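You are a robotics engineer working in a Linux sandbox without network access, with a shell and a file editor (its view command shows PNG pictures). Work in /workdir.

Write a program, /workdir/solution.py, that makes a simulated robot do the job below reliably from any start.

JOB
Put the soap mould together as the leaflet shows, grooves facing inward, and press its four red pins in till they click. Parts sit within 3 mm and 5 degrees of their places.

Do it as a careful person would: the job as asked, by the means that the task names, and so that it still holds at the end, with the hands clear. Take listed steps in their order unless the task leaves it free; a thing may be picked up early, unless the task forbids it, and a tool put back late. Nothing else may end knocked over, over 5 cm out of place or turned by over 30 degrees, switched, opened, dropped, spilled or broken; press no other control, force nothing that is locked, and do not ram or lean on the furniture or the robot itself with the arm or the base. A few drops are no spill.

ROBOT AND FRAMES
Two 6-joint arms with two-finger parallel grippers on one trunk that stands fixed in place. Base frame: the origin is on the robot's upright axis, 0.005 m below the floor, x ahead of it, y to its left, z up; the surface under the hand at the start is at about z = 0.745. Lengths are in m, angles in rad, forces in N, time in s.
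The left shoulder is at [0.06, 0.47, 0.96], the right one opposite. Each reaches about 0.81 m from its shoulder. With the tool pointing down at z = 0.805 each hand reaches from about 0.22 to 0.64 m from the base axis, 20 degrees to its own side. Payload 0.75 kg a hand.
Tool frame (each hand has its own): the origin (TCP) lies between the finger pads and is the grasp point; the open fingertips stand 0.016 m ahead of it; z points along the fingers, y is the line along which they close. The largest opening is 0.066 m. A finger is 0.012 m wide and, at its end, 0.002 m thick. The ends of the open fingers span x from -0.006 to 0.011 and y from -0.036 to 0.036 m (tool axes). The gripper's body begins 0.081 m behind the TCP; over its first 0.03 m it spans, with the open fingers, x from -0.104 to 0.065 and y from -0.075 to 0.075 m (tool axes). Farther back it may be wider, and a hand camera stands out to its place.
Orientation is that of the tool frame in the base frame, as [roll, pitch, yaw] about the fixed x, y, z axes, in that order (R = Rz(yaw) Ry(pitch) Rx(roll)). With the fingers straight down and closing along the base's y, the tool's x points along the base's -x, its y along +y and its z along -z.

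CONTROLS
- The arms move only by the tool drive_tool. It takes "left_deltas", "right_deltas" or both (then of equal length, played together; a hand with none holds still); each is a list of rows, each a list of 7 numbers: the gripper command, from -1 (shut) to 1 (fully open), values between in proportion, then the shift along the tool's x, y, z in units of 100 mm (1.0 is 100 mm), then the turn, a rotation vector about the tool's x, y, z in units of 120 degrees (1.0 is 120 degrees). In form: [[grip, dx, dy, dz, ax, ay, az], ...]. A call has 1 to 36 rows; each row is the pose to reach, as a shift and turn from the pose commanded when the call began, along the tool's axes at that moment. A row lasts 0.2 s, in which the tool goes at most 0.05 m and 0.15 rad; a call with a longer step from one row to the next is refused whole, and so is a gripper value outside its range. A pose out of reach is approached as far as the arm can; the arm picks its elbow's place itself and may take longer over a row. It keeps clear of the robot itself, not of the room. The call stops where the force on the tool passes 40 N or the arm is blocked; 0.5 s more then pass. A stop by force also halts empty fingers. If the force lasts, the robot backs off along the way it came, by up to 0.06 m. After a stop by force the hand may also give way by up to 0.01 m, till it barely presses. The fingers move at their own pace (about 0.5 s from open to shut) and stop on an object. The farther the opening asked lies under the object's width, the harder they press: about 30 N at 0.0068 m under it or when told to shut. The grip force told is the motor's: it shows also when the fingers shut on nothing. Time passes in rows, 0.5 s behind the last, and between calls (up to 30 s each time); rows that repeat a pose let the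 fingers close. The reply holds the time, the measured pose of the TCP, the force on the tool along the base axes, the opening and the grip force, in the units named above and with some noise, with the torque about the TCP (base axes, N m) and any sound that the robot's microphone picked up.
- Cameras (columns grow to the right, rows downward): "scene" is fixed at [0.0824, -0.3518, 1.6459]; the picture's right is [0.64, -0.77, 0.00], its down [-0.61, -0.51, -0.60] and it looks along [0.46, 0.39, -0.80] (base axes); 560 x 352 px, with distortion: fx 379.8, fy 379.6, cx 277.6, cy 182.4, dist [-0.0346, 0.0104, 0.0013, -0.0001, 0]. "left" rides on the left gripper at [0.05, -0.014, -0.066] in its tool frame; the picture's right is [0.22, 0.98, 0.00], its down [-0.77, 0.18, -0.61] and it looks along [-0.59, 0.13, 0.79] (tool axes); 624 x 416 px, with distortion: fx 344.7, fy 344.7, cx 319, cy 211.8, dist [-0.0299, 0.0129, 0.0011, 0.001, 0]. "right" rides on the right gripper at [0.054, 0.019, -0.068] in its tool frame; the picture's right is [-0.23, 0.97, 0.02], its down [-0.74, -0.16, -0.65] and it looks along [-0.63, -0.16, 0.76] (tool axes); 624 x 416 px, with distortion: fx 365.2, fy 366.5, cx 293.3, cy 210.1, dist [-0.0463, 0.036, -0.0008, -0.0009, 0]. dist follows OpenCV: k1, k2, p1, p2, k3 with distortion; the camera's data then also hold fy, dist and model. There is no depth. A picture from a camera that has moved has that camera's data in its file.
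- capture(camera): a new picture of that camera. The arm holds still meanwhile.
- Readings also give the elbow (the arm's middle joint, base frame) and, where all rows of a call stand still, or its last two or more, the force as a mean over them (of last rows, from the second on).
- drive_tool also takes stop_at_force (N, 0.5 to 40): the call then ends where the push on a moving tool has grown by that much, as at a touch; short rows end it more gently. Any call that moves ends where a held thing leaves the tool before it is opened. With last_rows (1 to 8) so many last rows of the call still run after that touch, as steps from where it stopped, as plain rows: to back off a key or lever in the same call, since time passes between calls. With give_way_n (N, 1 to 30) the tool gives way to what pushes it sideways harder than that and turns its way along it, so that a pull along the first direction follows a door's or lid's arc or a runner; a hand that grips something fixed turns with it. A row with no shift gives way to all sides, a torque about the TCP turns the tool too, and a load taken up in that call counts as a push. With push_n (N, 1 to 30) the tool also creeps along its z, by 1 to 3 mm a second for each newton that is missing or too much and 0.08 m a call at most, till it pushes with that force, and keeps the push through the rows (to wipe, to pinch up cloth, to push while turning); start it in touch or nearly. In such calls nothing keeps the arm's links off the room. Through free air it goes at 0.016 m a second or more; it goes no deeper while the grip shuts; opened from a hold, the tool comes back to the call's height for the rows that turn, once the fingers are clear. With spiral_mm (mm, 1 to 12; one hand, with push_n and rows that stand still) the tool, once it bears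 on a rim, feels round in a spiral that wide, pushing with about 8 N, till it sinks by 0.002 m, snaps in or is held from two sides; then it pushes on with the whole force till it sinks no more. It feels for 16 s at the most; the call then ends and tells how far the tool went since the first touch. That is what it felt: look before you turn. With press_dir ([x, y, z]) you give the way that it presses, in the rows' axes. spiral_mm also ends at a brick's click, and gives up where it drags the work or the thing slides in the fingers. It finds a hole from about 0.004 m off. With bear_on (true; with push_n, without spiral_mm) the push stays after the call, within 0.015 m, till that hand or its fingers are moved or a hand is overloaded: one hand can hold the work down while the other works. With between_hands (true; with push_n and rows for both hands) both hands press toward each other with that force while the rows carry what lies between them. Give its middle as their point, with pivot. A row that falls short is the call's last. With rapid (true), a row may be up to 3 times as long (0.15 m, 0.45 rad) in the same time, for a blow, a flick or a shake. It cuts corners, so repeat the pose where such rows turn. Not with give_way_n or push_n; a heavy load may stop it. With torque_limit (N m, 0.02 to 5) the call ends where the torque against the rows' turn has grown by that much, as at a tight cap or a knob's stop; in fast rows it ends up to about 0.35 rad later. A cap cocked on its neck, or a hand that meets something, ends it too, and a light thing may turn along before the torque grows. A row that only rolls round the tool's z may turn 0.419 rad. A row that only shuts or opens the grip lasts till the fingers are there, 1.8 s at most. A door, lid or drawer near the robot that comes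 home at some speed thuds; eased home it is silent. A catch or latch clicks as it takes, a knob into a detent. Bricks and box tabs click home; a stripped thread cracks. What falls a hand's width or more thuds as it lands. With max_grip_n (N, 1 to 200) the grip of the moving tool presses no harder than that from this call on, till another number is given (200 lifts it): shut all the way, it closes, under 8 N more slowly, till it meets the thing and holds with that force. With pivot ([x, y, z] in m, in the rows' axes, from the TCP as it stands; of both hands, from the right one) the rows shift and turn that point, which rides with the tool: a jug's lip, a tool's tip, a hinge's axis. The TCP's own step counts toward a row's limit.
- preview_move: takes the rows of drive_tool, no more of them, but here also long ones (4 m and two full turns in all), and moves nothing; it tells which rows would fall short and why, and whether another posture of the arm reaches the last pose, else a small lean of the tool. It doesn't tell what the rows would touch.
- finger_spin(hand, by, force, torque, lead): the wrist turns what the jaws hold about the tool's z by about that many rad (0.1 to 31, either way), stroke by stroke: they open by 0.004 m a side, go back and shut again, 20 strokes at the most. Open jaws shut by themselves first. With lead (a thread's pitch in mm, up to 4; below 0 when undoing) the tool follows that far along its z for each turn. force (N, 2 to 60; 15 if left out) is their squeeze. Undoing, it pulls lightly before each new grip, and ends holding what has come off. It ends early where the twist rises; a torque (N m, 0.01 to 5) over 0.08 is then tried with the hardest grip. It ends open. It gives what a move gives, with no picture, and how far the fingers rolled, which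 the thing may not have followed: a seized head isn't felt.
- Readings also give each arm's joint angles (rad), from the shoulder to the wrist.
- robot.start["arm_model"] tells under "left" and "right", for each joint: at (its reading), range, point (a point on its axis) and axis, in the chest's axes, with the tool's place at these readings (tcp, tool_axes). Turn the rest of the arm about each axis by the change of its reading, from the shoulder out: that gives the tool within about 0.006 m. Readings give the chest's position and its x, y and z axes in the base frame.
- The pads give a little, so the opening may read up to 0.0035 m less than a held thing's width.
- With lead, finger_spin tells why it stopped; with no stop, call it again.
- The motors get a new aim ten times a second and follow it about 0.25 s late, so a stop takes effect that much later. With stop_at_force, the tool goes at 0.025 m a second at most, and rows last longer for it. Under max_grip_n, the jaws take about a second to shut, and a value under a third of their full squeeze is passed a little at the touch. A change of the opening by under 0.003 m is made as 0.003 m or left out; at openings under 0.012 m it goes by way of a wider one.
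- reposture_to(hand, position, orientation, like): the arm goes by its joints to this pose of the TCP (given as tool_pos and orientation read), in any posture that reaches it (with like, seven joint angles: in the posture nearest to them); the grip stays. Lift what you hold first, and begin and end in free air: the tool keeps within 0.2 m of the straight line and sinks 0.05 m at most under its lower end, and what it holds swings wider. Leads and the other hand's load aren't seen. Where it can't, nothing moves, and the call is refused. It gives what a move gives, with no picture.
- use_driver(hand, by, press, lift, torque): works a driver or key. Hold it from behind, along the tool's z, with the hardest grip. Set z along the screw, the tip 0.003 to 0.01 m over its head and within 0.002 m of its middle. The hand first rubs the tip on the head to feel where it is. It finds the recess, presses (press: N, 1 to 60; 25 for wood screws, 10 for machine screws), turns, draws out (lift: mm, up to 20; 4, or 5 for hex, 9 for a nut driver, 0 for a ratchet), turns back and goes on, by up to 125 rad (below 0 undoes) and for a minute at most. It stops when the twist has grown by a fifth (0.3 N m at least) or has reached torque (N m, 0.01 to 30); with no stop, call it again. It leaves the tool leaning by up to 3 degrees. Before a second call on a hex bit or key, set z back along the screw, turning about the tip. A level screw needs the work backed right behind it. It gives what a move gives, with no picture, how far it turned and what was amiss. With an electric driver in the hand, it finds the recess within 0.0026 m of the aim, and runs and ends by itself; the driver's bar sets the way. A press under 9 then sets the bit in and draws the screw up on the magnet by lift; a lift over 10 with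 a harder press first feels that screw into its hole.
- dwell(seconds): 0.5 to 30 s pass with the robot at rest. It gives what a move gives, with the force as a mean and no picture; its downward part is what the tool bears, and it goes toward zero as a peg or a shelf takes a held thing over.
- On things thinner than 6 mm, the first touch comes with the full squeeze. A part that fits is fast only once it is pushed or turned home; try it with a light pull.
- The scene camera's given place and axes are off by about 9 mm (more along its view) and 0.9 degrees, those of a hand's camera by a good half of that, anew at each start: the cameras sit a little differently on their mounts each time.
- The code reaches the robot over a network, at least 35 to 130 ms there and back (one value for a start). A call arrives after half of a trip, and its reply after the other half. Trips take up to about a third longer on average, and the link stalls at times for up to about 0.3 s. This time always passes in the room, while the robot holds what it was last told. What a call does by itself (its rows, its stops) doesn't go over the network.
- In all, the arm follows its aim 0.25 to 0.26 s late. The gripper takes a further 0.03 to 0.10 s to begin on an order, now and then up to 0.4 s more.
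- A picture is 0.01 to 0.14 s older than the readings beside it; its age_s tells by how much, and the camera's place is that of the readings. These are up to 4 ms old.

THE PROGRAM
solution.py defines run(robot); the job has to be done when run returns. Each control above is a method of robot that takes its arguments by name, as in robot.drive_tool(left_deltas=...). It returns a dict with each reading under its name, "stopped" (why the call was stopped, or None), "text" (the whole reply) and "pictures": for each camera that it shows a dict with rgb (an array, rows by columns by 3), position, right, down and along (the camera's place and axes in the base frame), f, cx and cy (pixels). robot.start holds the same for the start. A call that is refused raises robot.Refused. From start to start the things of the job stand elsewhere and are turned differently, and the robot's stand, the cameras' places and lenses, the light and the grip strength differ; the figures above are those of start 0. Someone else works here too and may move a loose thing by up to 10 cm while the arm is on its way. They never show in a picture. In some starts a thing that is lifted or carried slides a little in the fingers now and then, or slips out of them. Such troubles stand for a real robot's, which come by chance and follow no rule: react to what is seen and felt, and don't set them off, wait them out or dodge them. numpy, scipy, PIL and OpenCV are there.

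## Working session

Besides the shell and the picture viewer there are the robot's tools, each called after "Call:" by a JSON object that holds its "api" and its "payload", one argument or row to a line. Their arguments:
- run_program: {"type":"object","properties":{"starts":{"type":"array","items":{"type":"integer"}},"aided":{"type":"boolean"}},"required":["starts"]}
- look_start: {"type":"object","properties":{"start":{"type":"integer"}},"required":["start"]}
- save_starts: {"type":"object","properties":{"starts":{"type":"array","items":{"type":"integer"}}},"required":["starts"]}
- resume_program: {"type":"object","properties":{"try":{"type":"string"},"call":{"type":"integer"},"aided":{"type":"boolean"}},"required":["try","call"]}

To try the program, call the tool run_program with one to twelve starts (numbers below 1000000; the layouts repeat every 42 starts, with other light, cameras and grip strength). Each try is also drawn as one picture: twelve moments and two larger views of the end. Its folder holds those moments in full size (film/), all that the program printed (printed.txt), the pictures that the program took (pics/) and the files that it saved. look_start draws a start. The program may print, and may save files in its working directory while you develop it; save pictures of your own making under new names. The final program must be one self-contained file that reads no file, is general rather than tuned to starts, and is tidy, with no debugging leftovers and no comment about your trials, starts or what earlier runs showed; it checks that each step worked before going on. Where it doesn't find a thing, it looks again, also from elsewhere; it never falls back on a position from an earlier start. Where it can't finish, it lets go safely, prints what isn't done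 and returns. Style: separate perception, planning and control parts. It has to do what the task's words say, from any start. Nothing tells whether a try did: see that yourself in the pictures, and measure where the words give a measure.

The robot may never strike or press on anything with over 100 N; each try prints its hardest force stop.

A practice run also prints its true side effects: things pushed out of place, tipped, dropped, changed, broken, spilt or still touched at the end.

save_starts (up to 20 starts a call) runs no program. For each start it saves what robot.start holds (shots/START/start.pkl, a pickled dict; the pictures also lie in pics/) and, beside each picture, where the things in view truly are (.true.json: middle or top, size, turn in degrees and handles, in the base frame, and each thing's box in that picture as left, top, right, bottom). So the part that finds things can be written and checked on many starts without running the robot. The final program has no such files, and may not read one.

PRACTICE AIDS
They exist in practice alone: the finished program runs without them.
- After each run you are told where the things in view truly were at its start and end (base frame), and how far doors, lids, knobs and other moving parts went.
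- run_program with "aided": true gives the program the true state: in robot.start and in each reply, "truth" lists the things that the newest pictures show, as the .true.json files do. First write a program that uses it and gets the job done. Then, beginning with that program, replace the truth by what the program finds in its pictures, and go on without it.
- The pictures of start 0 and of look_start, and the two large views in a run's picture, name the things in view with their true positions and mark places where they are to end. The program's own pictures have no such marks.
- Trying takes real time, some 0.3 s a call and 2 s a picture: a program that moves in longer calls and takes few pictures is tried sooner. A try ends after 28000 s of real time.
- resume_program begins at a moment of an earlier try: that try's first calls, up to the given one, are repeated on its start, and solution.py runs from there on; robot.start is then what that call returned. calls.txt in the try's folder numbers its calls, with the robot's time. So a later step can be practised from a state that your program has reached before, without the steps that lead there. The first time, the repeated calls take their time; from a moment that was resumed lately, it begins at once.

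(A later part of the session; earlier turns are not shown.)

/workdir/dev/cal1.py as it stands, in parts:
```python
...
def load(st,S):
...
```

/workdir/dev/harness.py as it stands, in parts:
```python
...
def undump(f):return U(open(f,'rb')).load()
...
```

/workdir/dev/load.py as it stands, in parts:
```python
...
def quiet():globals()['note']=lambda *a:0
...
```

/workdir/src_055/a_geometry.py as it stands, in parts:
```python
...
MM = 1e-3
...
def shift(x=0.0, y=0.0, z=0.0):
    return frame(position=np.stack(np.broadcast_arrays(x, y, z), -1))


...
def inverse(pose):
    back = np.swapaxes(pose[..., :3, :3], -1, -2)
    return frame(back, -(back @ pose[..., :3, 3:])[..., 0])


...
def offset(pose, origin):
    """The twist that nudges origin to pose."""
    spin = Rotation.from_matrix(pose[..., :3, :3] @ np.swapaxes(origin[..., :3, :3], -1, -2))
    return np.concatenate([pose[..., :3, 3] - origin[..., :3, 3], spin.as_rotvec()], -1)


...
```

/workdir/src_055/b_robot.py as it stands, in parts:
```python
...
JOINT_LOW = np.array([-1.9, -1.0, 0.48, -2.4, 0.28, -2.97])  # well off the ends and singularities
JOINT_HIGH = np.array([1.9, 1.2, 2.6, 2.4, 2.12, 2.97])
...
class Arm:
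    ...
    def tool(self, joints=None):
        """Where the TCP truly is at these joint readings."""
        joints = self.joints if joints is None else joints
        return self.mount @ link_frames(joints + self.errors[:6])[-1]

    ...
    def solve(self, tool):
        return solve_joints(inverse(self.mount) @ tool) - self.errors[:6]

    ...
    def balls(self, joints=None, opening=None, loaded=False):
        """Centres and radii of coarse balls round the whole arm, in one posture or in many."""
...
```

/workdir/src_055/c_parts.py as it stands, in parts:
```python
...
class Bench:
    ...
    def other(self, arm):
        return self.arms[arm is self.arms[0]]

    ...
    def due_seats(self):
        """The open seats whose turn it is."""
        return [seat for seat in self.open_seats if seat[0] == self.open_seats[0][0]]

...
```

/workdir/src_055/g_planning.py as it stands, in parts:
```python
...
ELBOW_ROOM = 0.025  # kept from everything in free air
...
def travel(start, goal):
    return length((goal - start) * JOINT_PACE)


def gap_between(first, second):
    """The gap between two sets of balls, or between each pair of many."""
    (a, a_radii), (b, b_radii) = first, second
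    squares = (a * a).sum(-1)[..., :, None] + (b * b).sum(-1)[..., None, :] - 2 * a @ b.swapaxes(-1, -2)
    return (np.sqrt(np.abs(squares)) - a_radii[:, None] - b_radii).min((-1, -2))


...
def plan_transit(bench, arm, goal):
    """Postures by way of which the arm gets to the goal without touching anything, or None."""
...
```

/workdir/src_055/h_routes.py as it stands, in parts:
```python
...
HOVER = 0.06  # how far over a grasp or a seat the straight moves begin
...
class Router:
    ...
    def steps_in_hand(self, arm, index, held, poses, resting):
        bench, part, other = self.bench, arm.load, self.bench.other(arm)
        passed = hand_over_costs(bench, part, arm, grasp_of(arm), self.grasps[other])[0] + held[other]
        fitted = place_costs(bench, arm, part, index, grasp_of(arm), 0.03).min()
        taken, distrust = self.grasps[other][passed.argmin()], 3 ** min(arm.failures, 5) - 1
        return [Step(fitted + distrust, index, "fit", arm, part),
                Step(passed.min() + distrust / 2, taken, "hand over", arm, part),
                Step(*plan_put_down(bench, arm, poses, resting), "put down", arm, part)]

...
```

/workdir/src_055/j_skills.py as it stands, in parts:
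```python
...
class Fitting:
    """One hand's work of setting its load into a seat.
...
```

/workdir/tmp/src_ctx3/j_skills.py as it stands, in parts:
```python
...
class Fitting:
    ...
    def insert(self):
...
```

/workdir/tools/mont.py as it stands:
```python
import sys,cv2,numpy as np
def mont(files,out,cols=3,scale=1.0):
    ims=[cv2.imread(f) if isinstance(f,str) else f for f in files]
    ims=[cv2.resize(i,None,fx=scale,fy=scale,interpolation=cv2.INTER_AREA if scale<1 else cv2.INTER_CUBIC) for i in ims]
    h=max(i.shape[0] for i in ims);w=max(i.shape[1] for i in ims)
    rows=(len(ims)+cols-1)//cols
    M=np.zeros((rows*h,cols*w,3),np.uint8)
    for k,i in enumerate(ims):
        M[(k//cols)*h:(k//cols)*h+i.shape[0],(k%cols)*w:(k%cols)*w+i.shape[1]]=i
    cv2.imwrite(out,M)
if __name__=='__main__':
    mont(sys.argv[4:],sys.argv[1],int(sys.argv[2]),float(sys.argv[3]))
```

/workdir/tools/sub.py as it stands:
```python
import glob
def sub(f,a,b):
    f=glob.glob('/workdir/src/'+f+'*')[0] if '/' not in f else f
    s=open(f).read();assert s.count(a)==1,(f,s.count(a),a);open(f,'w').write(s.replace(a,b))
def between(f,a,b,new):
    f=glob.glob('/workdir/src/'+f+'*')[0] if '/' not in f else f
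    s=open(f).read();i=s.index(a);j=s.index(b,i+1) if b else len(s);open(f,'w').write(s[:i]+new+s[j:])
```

View /workdir/tmp/a.png

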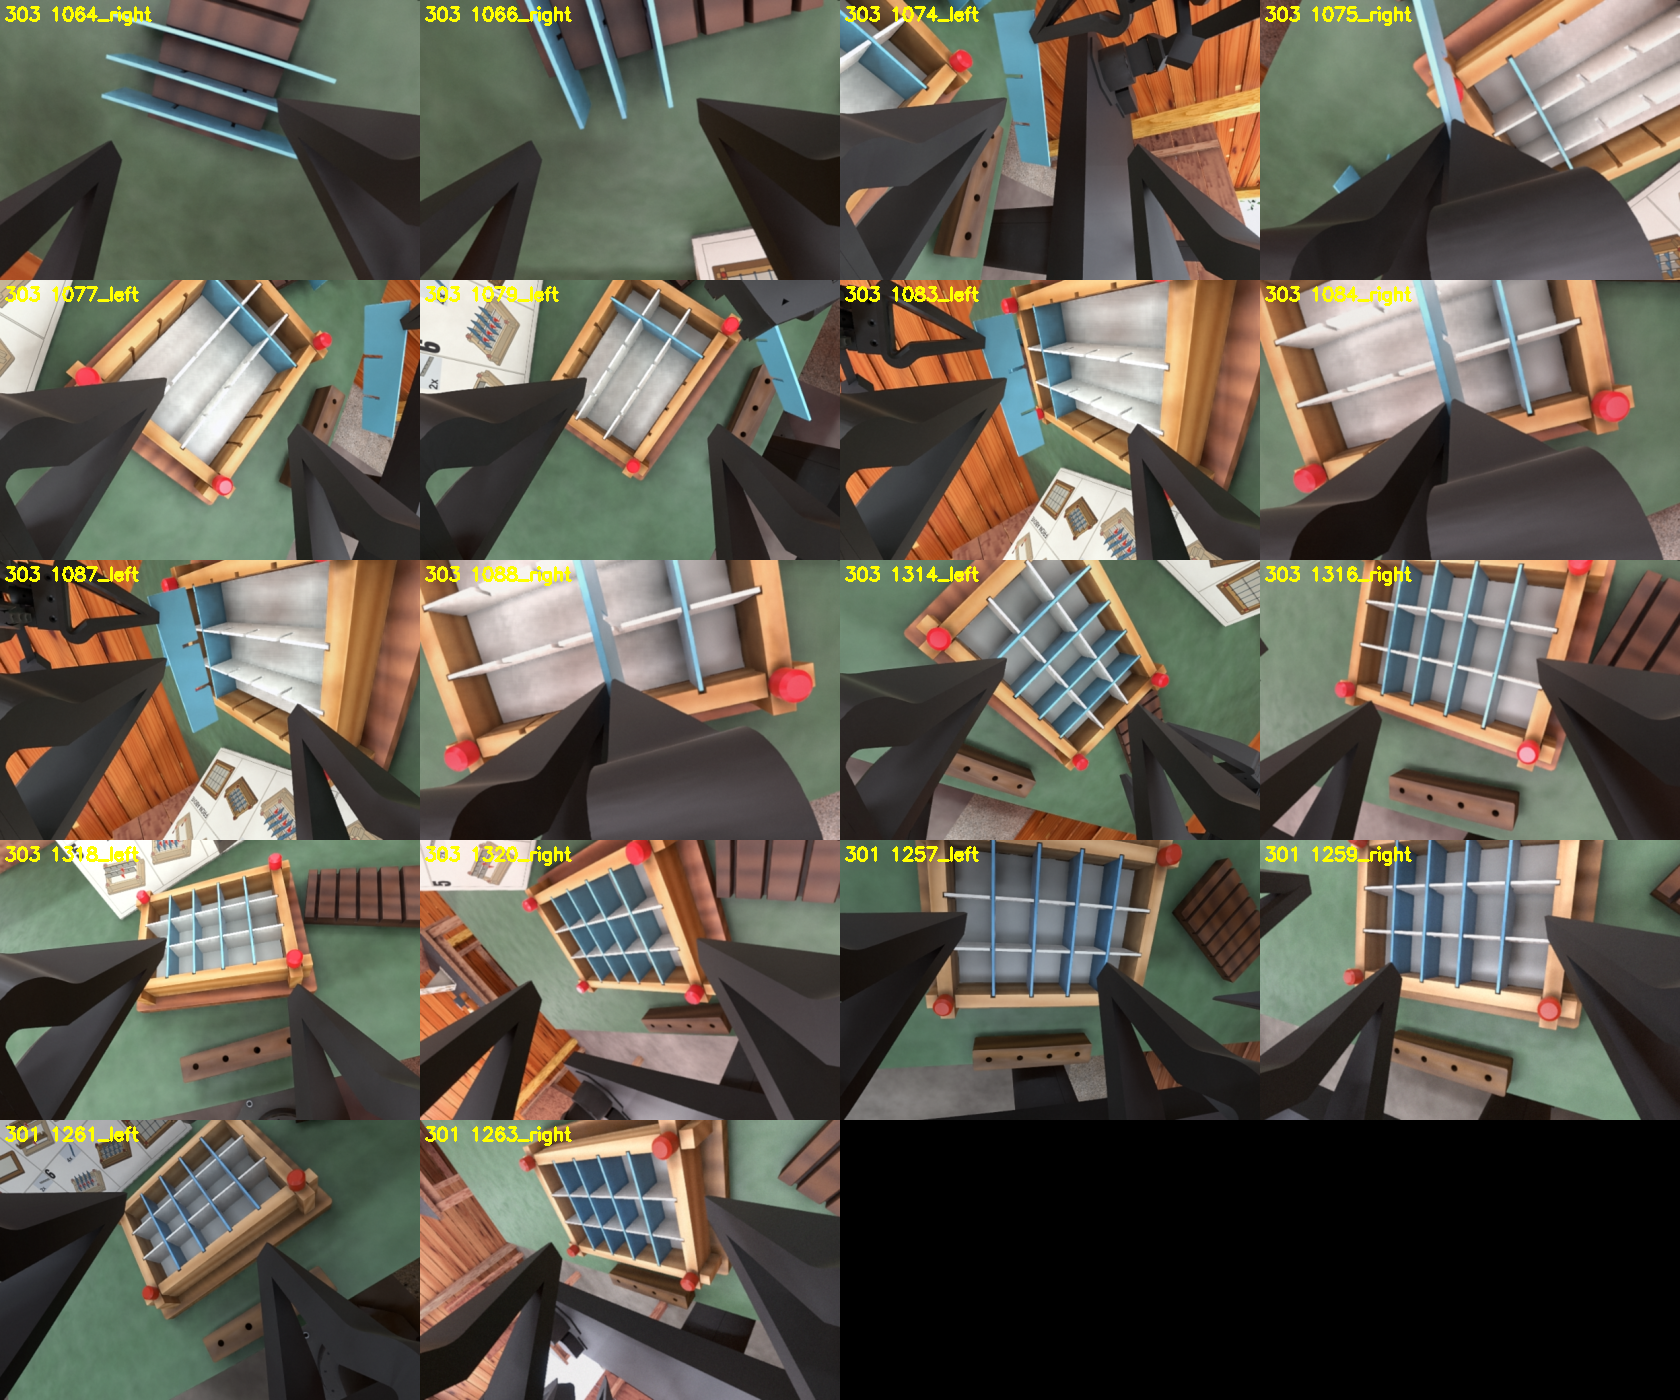

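```bash
cd /workdir; cat runs/04[34]_*/notes.txt runs/05[23]_*/notes.txt | grep ROUTE | grep -E "wall|divider" | grep -E "pick|hand over" | sed -E 's/hand over/ho/' | awk '{x=$9;gsub(/x-?/,"",x);c[$5" "$6" "$7" "x]++}END{for(k in c)print k,c[k]}' | sort -k1,3 -k4n | awk '{k=$1" "$2" "$3; s[k]=s[k]" "$4":"$5}END{for(k in s)print k,s[k]}' | sort; ls -d runs/04[34]_* runs/05[23]_* | wc -l; sed -n 1,75p src/g_planning.py; sed -n '/^def hand_over_costs/,/^def resting_places/p' src/h_routes.py; grep -n "^def \|^class " src/h_routes.py | sed -n 20,34p
```

```text
long divider ho  0:4 14:6 28:5 42:7 56:3 70:2
long divider pick  0:12 14:11 28:12 40:2 42:7 56:24 70:5 98:1
long wall ho  0:2 14:1 28:3 42:8 56:4 70:11
long wall pick  0:27 14:17 28:20 42:8 49:4 56:6 70:3 84:2
short divider ho  0:3 14:1 28:3 35:2 40:4 42:50
short divider pick  0:27 14:4 28:15 40:1 42:58 56:30 70:1
short wall ho  14:11 28:17 42:2
short wall pick  0:25 14:34 28:14 35:3 42:10 56:3 70:2
36
# ==================================================================================================
# Planning: ways through free air, and places to look from
# ==================================================================================================

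ELBOW_ROOM = 0.025  # kept from everything in free air
JOINT_PACE = np.array([1.6, 1.6, 1.3, 1.0, 1.0, 1.0])  # relative time that a radian takes


def travel(start, goal):
    return length((goal - start) * JOINT_PACE)


def gap_between(first, second):
    """The gap between two sets of balls, or between each pair of many."""
    (a, a_radii), (b, b_radii) = first, second
    squares = (a * a).sum(-1)[..., :, None] + (b * b).sum(-1)[..., None, :] - 2 * a @ b.swapaxes(-1, -2)
    return (np.sqrt(np.abs(squares)) - a_radii[:, None] - b_radii).min((-1, -2))


def rooms(bench, arm, joints):
    """In each posture, the room to the things, over the table, to the arm's post and the other arm."""
    centres, radii = balls = arm.balls(joints, loaded=True)
    shoulder = arm.mount[:3, 3]
    aloft = (centres[..., 2] - radii).min(-1) - bench.table - WALL_HEIGHT * MM  # over things unknown
    off_post = (box_distance(centres, shoulder * [1, 1, 0], shoulder) - radii).min(-1) - POST_RADIUS
    apart = gap_between(balls, bench.other(arm).balls(loaded=True))
    return np.stack([bench.clearance(*balls), aloft, off_post, apart], -1)


def joint_path(corners, step):
    legs = [np.linspace(a, b, int(travel(a, b) / step) + 2)[1:] for a, b in zip(corners, corners[1:])]
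    return np.vstack([corners[0], *legs])


def plan_transit(bench, arm, goal):
    """Postures by way of which the arm gets to the goal without touching anything, or None."""
    start, lift = arm.joints, np.array([0, -1, 0, 0, 0, 0])
    ends, vias = rooms(bench, arm, np.array([start, goal])), [[]]
    for amount in (0.08, 0.16, 0.3, 0.5):
        first, last = start + amount * lift, goal + amount * lift
        vias += [[first], [last], [(first + last) / 2], [first, last]]
        for waist in (start[0], goal[0], 0):
            vias.append([first, np.r_[waist, REST[1:3], (start + goal)[3:] / 2], last])
    scatter = np.random.default_rng(0).normal(size=(40, 6)) * [0.3, 0.3, 0.3, 0.6, 0.4, 0.6]
    vias += [[start + 0.1 * lift, (start + goal) / 2 + 0.3 * lift + s, goal + 0.1 * lift] for s in scatter]
    tools = arm.tool(np.array([start, goal]))
    backward, inward, upward = tools @ shift(z=-0.07), shift(-0.05, 0, 0.05) @ tools, shift(z=0.07) @ tools
    exits = arm.solve(np.array([backward, inward, upward]))
    vias += [[first, last] for first in (start, *exits[:, 0]) for last in (*exits[:, 1], goal)]
    vias += [[first, REST + 1.5 * s, last] for first, last in exits[:2] for s in scatter]
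    ways = [np.array([start, *(np.clip(q, JOINT_LOW, JOINT_HIGH) for q in via), goal]) for via in vias]
    widening = 0.06 / (1 + bench.setbacks) ** 2  # of the room with the travel, from an end that is tight
    for way in sorted(ways, key=lambda way: travel(way[:-1], way[1:]).sum()):
        path = joint_path(way, 0.06)
        needed = (ends[:, None] + widening * travel(way[[0, -1], None], path)[..., None]).min(0)
        if (rooms(bench, arm, path) > np.minimum(needed, ELBOW_ROOM) - 0.003).all():
            return way
    return None


def plan_retreat(bench, arm):
    """The pose to which an open hand draws back from the other hand's load."""
    angle, distance = grid(np.arange(-45, 46, 15) * DEG, (0.05, 0.07, 0.09, 0.11)).T
    goals, halfway = (arm.tool() @ shift(far * np.sin(angle), 0, -far * np.cos(angle))
                      for far in (distance, distance / 3))
    other, postures = bench.other(arm), arm.solve(goals)
    free = np.minimum(rooms(bench, arm, postures).min(1), ELBOW_ROOM)
    free += np.minimum(gap_between(arm.balls(arm.solve(halfway)), other.balls()), 0.01)
    merit = free + np.minimum(joint_margin(postures), 0.05) - 0.01 * np.abs(angle) - 0.05 * distance
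    return goals[merit.argmax()]


def viewpoints(arm, target, distances, slants):
    """Postures from which the camera has the target in the part of its picture that is free."""
    bearings = [(distance, slant, azimuth) for distance in distances for slant in np.multiply(slants, DEG)
def hand_over_costs(bench, part, giver, given, taken):
    """Costs (given x taken grasps) of passing a part to the other hand."""
    def hands(arm, grasps, back):
        balls = np.array([arm.hand_balls(width + 0.014) for width in grasps.widths])
        return apply(grasps.poses @ shift(z=-back), balls[..., :3]), balls[0, :, 3]

    poses, taker = meeting_poses(bench, part), bench.other(giver)
    coming = [hands(taker, taken, back) for back in np.linspace(0, HOVER, 4)]
    waiting, radii = hands(giver, given, 0)
    gaps = np.min([[gap_between((centres, radii), balls) for centres in waiting] for balls in coming], 0)
    taking = meeting_costs(bench, taker, taken, poses)
    best = np.array([(giving + taking).min(1) for giving in meeting_costs(bench, giver, given, poses)])
    return HAND_OVER_COST + 2 * (part.kind == "pin") + 2 * shortage(gaps, 0.03, 0.008) + 0.3 * best


def plan_meeting(bench, giver, grasp):
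    """The pose at which the giver is to hold its load out for the other hand to take it by a grasp."""
    taker, poses = bench.other(giver), meeting_poses(bench, giver.load)
    held = grasp_of(giver)
    costs = meeting_costs(bench, giver, held, poses)[0] + meeting_costs(bench, taker, grasp[None], poses)[0]
    giving, taking = giver.solve(poses @ held.poses), taker.solve(poses @ grasp.poses)
    costs += 0.15 * (travel(giver.joints, giving) + travel(taker.joints, taking)) + 0.5 * (1 - poses[:, 2, 2])
    for k in np.argsort(costs)[:np.isfinite(costs).sum()]:
        balls = giver.balls(giving[k]), taker.balls(taking[k], grasp.widths + 0.014)
        free = min(bench.clearance(*giver.balls(giving[k], loaded=True)), bench.clearance(*balls[1]))
        if gap_between(*balls) > 0.004 and free > ELBOW_ROOM:
            return poses[k]
    raise Setback("the hands find no place to meet")


def resting_places(bench, part):
216:def touching_poses(bench, part, spot, way, opening):
234:def plan_push(bench, part, spots, step):
255:def helpful_pushes(bench, wall):
282:def plan_coax(bench, wall):
297:def meeting_poses(bench, part):
306:def meeting_costs(bench, arm, grasps, poses):
322:def hand_over_costs(bench, part, giver, given, taken):
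337:def plan_meeting(bench, giver, grasp):
352:def resting_places(bench, part):
365:def table_costs(bench, arm, tools, widths):
374:def plan_put_down(bench, arm, poses, costs):
391:def plan_lay_aside(bench, arm):
400:class Step:
409:class Router:
481:def plan_clearing(bench, kind):
```

```bash
cd /workdir && export OPENBLAS_NUM_THREADS=1 && cat > tmp/e.py <<'EOF'
exec(open('tools/sub.py').read())
sub('g_','''    start, lift = arm.joints, np.array([0, -1, 0, 0, 0, 0])
''','''    def way_by(via):
        return np.array([start, *(np.clip(q, JOINT_LOW, JOINT_HIGH) for q in via), goal])

    start, lift = arm.joints, np.array([0, -1, 0, 0, 0, 0])
''')
sub('g_','''    ways = [np.array([start, *(np.clip(q, JOINT_LOW, JOINT_HIGH) for q in via), goal]) for via in vias]
''','''    ways = sorted(map(way_by, vias), key=lambda way: travel(way[:-1], way[1:]).sum())
    if arm.load and (lever := abs(inverse(arm.hold)[0, 3])) > 0.02:  # its free end may swing down
        ways.insert(0, way_by(arm.solve(shift(z=min(1.4 * lever, 0.08)) @ tools)))
''')
sub('g_','''    for way in sorted(ways, key=lambda way: travel(way[:-1], way[1:]).sum()):''','''    for way in ways:''')
EOF
python tmp/e.py; cat > tmp/t.py <<'EOF'
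exec(open('/workdir/dev/load.py').read());quiet()
n=0
for f in sorted(glob.glob('runs/044_*/ck_*step*.pkl')+glob.glob('runs/053_start29[068]/ck_*step*.pkl')):
    j=undump(f);b=j.bench
    for a in b.arms:
        if a.load and a.load.kind!='pin' and abs(inverse(a.hold)[0,3])>.02 and b.due_seats[0][0]==a.load.kind:
            n+=1
            if n%4:continue
            for k,i in b.due_seats:
                try:F=Fitting(j.skills,a,i)
                except Setback:continue
                goal=a.solve(F.goal(HOVER+.015-F.level)@inverse(a.hold));o=b.other(a)
                if gap_between(a.balls(goal,loaded=True),o.balls())<ELBOW_ROOM:o.joints=o.rest
                w=plan_transit(b,a,goal)
                if w is None:print(f[5:30],'none');break
                T=a.tool(w);print(f[5:25],a.load.kind,round(abs(inverse(a.hold)[0,3])/MM),len(w),(offset(T[1],T[0])*1e3).round(),(offset(T[-2],T[-1])*1e3).round());break
EOF
timeout 500 python tmp/t.py | cut -c1-150 | head -50
```

```text
044_start150/ck_0337 short wall 22 3 [   30.   -47.    38.  -329. -1332.  1319.] [  -68.    66.    92.   919.   618. -1424.]
044_start150/ck_0876 short divider 47 3 [   58.     2.    14.   280.  -643. -2322.] [ -51.  -10.   67. -623.  291. 2323.]
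044_start150/ck_1022 short divider 50 3 [ 47.  30.  14. 128.  81. 723.] [ -51.  -33.   52.  -15.   75. -776.]
044_start216/ck_0148 long wall 42 4 [-50.   0.  50.   0.  -0.   0.] [-50.  -0.  50.  -0.  -0.  -0.]
044_start216/ck_0918 short divider 46 4 [ 0.  0. 65. -0.  0.  0.] [-0.  0. 65.  0. -0. -0.]
044_start235/ck_0180 long wall 65 5 [  6.  -7.  57. -76. -65.   0.] [  5.  -5.  62. -71. -71.   0.]
044_start235/ck_1020 short divider 47 4 [-0. -0. 66.  0.  0.  0.] [-0. -0. 66. -0.  0. -0.]
044_start25/ck_0103_ long wall 52 5 [-39. -23.  53.  -0.  -0.  -0.] [ -8. -45.  53.  -0.   0.   0.]
044_start25/ck_0830_ long divider 26 4 [-0. -0. 37. -0.  0. -0.] [-0. -0. 37. -0.  0.  0.]
044_start254/ck_0660 long divider 68 3 [ -24.   54.  148. -113.   91.  735.] [   49.   -91.   127.  -138.   -40. -1064.]
044_start254/ck_0874 short divider 45 3 [   16.    13.     6.   307.  -565. -2169.] [ -14.  -13.   61. -612.  137. 2193.]
044_start264/ck_0099 long wall 51 4 [0. 0. 0. 0. 0. 0.] [-50.   0.  50.   0.   0.  -0.]
044_start264/ck_0877 short divider 46 4 [-0.  0. 65.  0.  0.  0.] [ 0.  0. 65.  0.  0. -0.]
044_start265/ck_0106_step none
044_start265/ck_0308 short wall 37 3 [  70.  -77.   61.  136.  -28. -364.] [-50.  92. 112. 129. -77. 364.]
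044_start265/ck_1005 short divider 48 2 [ 110.   44.  -46.   10.   23. 1377.] [ -110.   -44.    46.   -10.   -23. -1377.]
044_start266/ck_0620 long divider 34 2 [142.  47. -43.  23.  25. 597.] [-142.  -47.   43.  -23.  -25. -597.]
044_start267/ck_0211 short wall 29 4 [-0.  0. 40.  0.  0. -0.] [ 0.  0. 40. -0. -0.  0.]
044_start267/ck_1025 short divider 49 4 [-0.  0. 69. -0. -0. -0.] [-0.  0. 69. -0.  0.  0.]
044_start268/ck_0277 short wall 35 2 [   91.  -133.   -43.   -64.    64. -1398.] [ -91.  133.   43.   64.  -64. 1398.]
044_start268/ck_0913 short divider 47 4 [-0. -0. 65. -0.  0. -0.] [ 0. -0. 65. -0.  0. -0.]
044_start269/ck_0773 short divider 46 4 [ 0.  0. 65.  0. -0. -0.] [ 0.  0. 65. -0.  0. -0.]
044_start28/ck_0103_step0 none
044_start28/ck_0936_ short divider 44 4 [ 0. -0. 62.  0.  0.  0.] [ 0. -0. 62. -0.  0. -0.]
053_start290/ck_0751 long divider 64 4 [-0. -0. 80. -0.  0. -0.] [-0. -0. 80. -0.  0. -0.]
053_start296/ck_0643 long divider 34 2 [ 120.  165.  -47.    3.  -11. -273.] [-120. -165.   47.   -3.   11.  273.]
053_start296/ck_0988_step none
053_start298/ck_0099 long wall 78 2 [ 152.   23.  -62.    8.   17. -691.] [-152.  -23.   62.   -8.  -17.  691.]
053_start298/ck_0594 long divider 74 4 [ 0.  0. 80. -0. -0. -0.] [-0.  0. 80.  0. -0.  0.]
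053_start298/ck_0720 long divider 32 2 [  95.   52.  -52.  -11.    6. -155.] [-95. -52.  52.  11.  -6. 155.]
```

```bash
cd /workdir && export OPENBLAS_NUM_THREADS=1 && cat > tmp/e.py <<'EOF'
exec(open('tools/sub.py').read())
sub('g_','''  # its free end may swing down
        ways.insert(0, way_by(arm.solve(shift(z=min(1.4 * lever, 0.08)) @ tools)))
''','''  # go high: its free end may swing down
        first, last = arm.solve(shift(z=min(1.4 * lever, 0.08)) @ tools)
        ways[:0] = map(way_by, ([first, last], [last], [first]))
''')
EOF
python tmp/e.py; timeout 500 python tmp/t.py | awk '{print $5}' | sort | uniq -c; python tools/build.py final && python tmp/lint.py && cp solution.py tmp/solution_056.py && cp -r src src_056; python -c "import solution"
```

```text
      3 
      1 2
     11 3
     13 4
      2 5
3274 lines
unused globals ['run']
unused methods ['run']
unused attrs set()
undefined top self
unused local outline {'eye'}
long lines [] trailing []
[]
```

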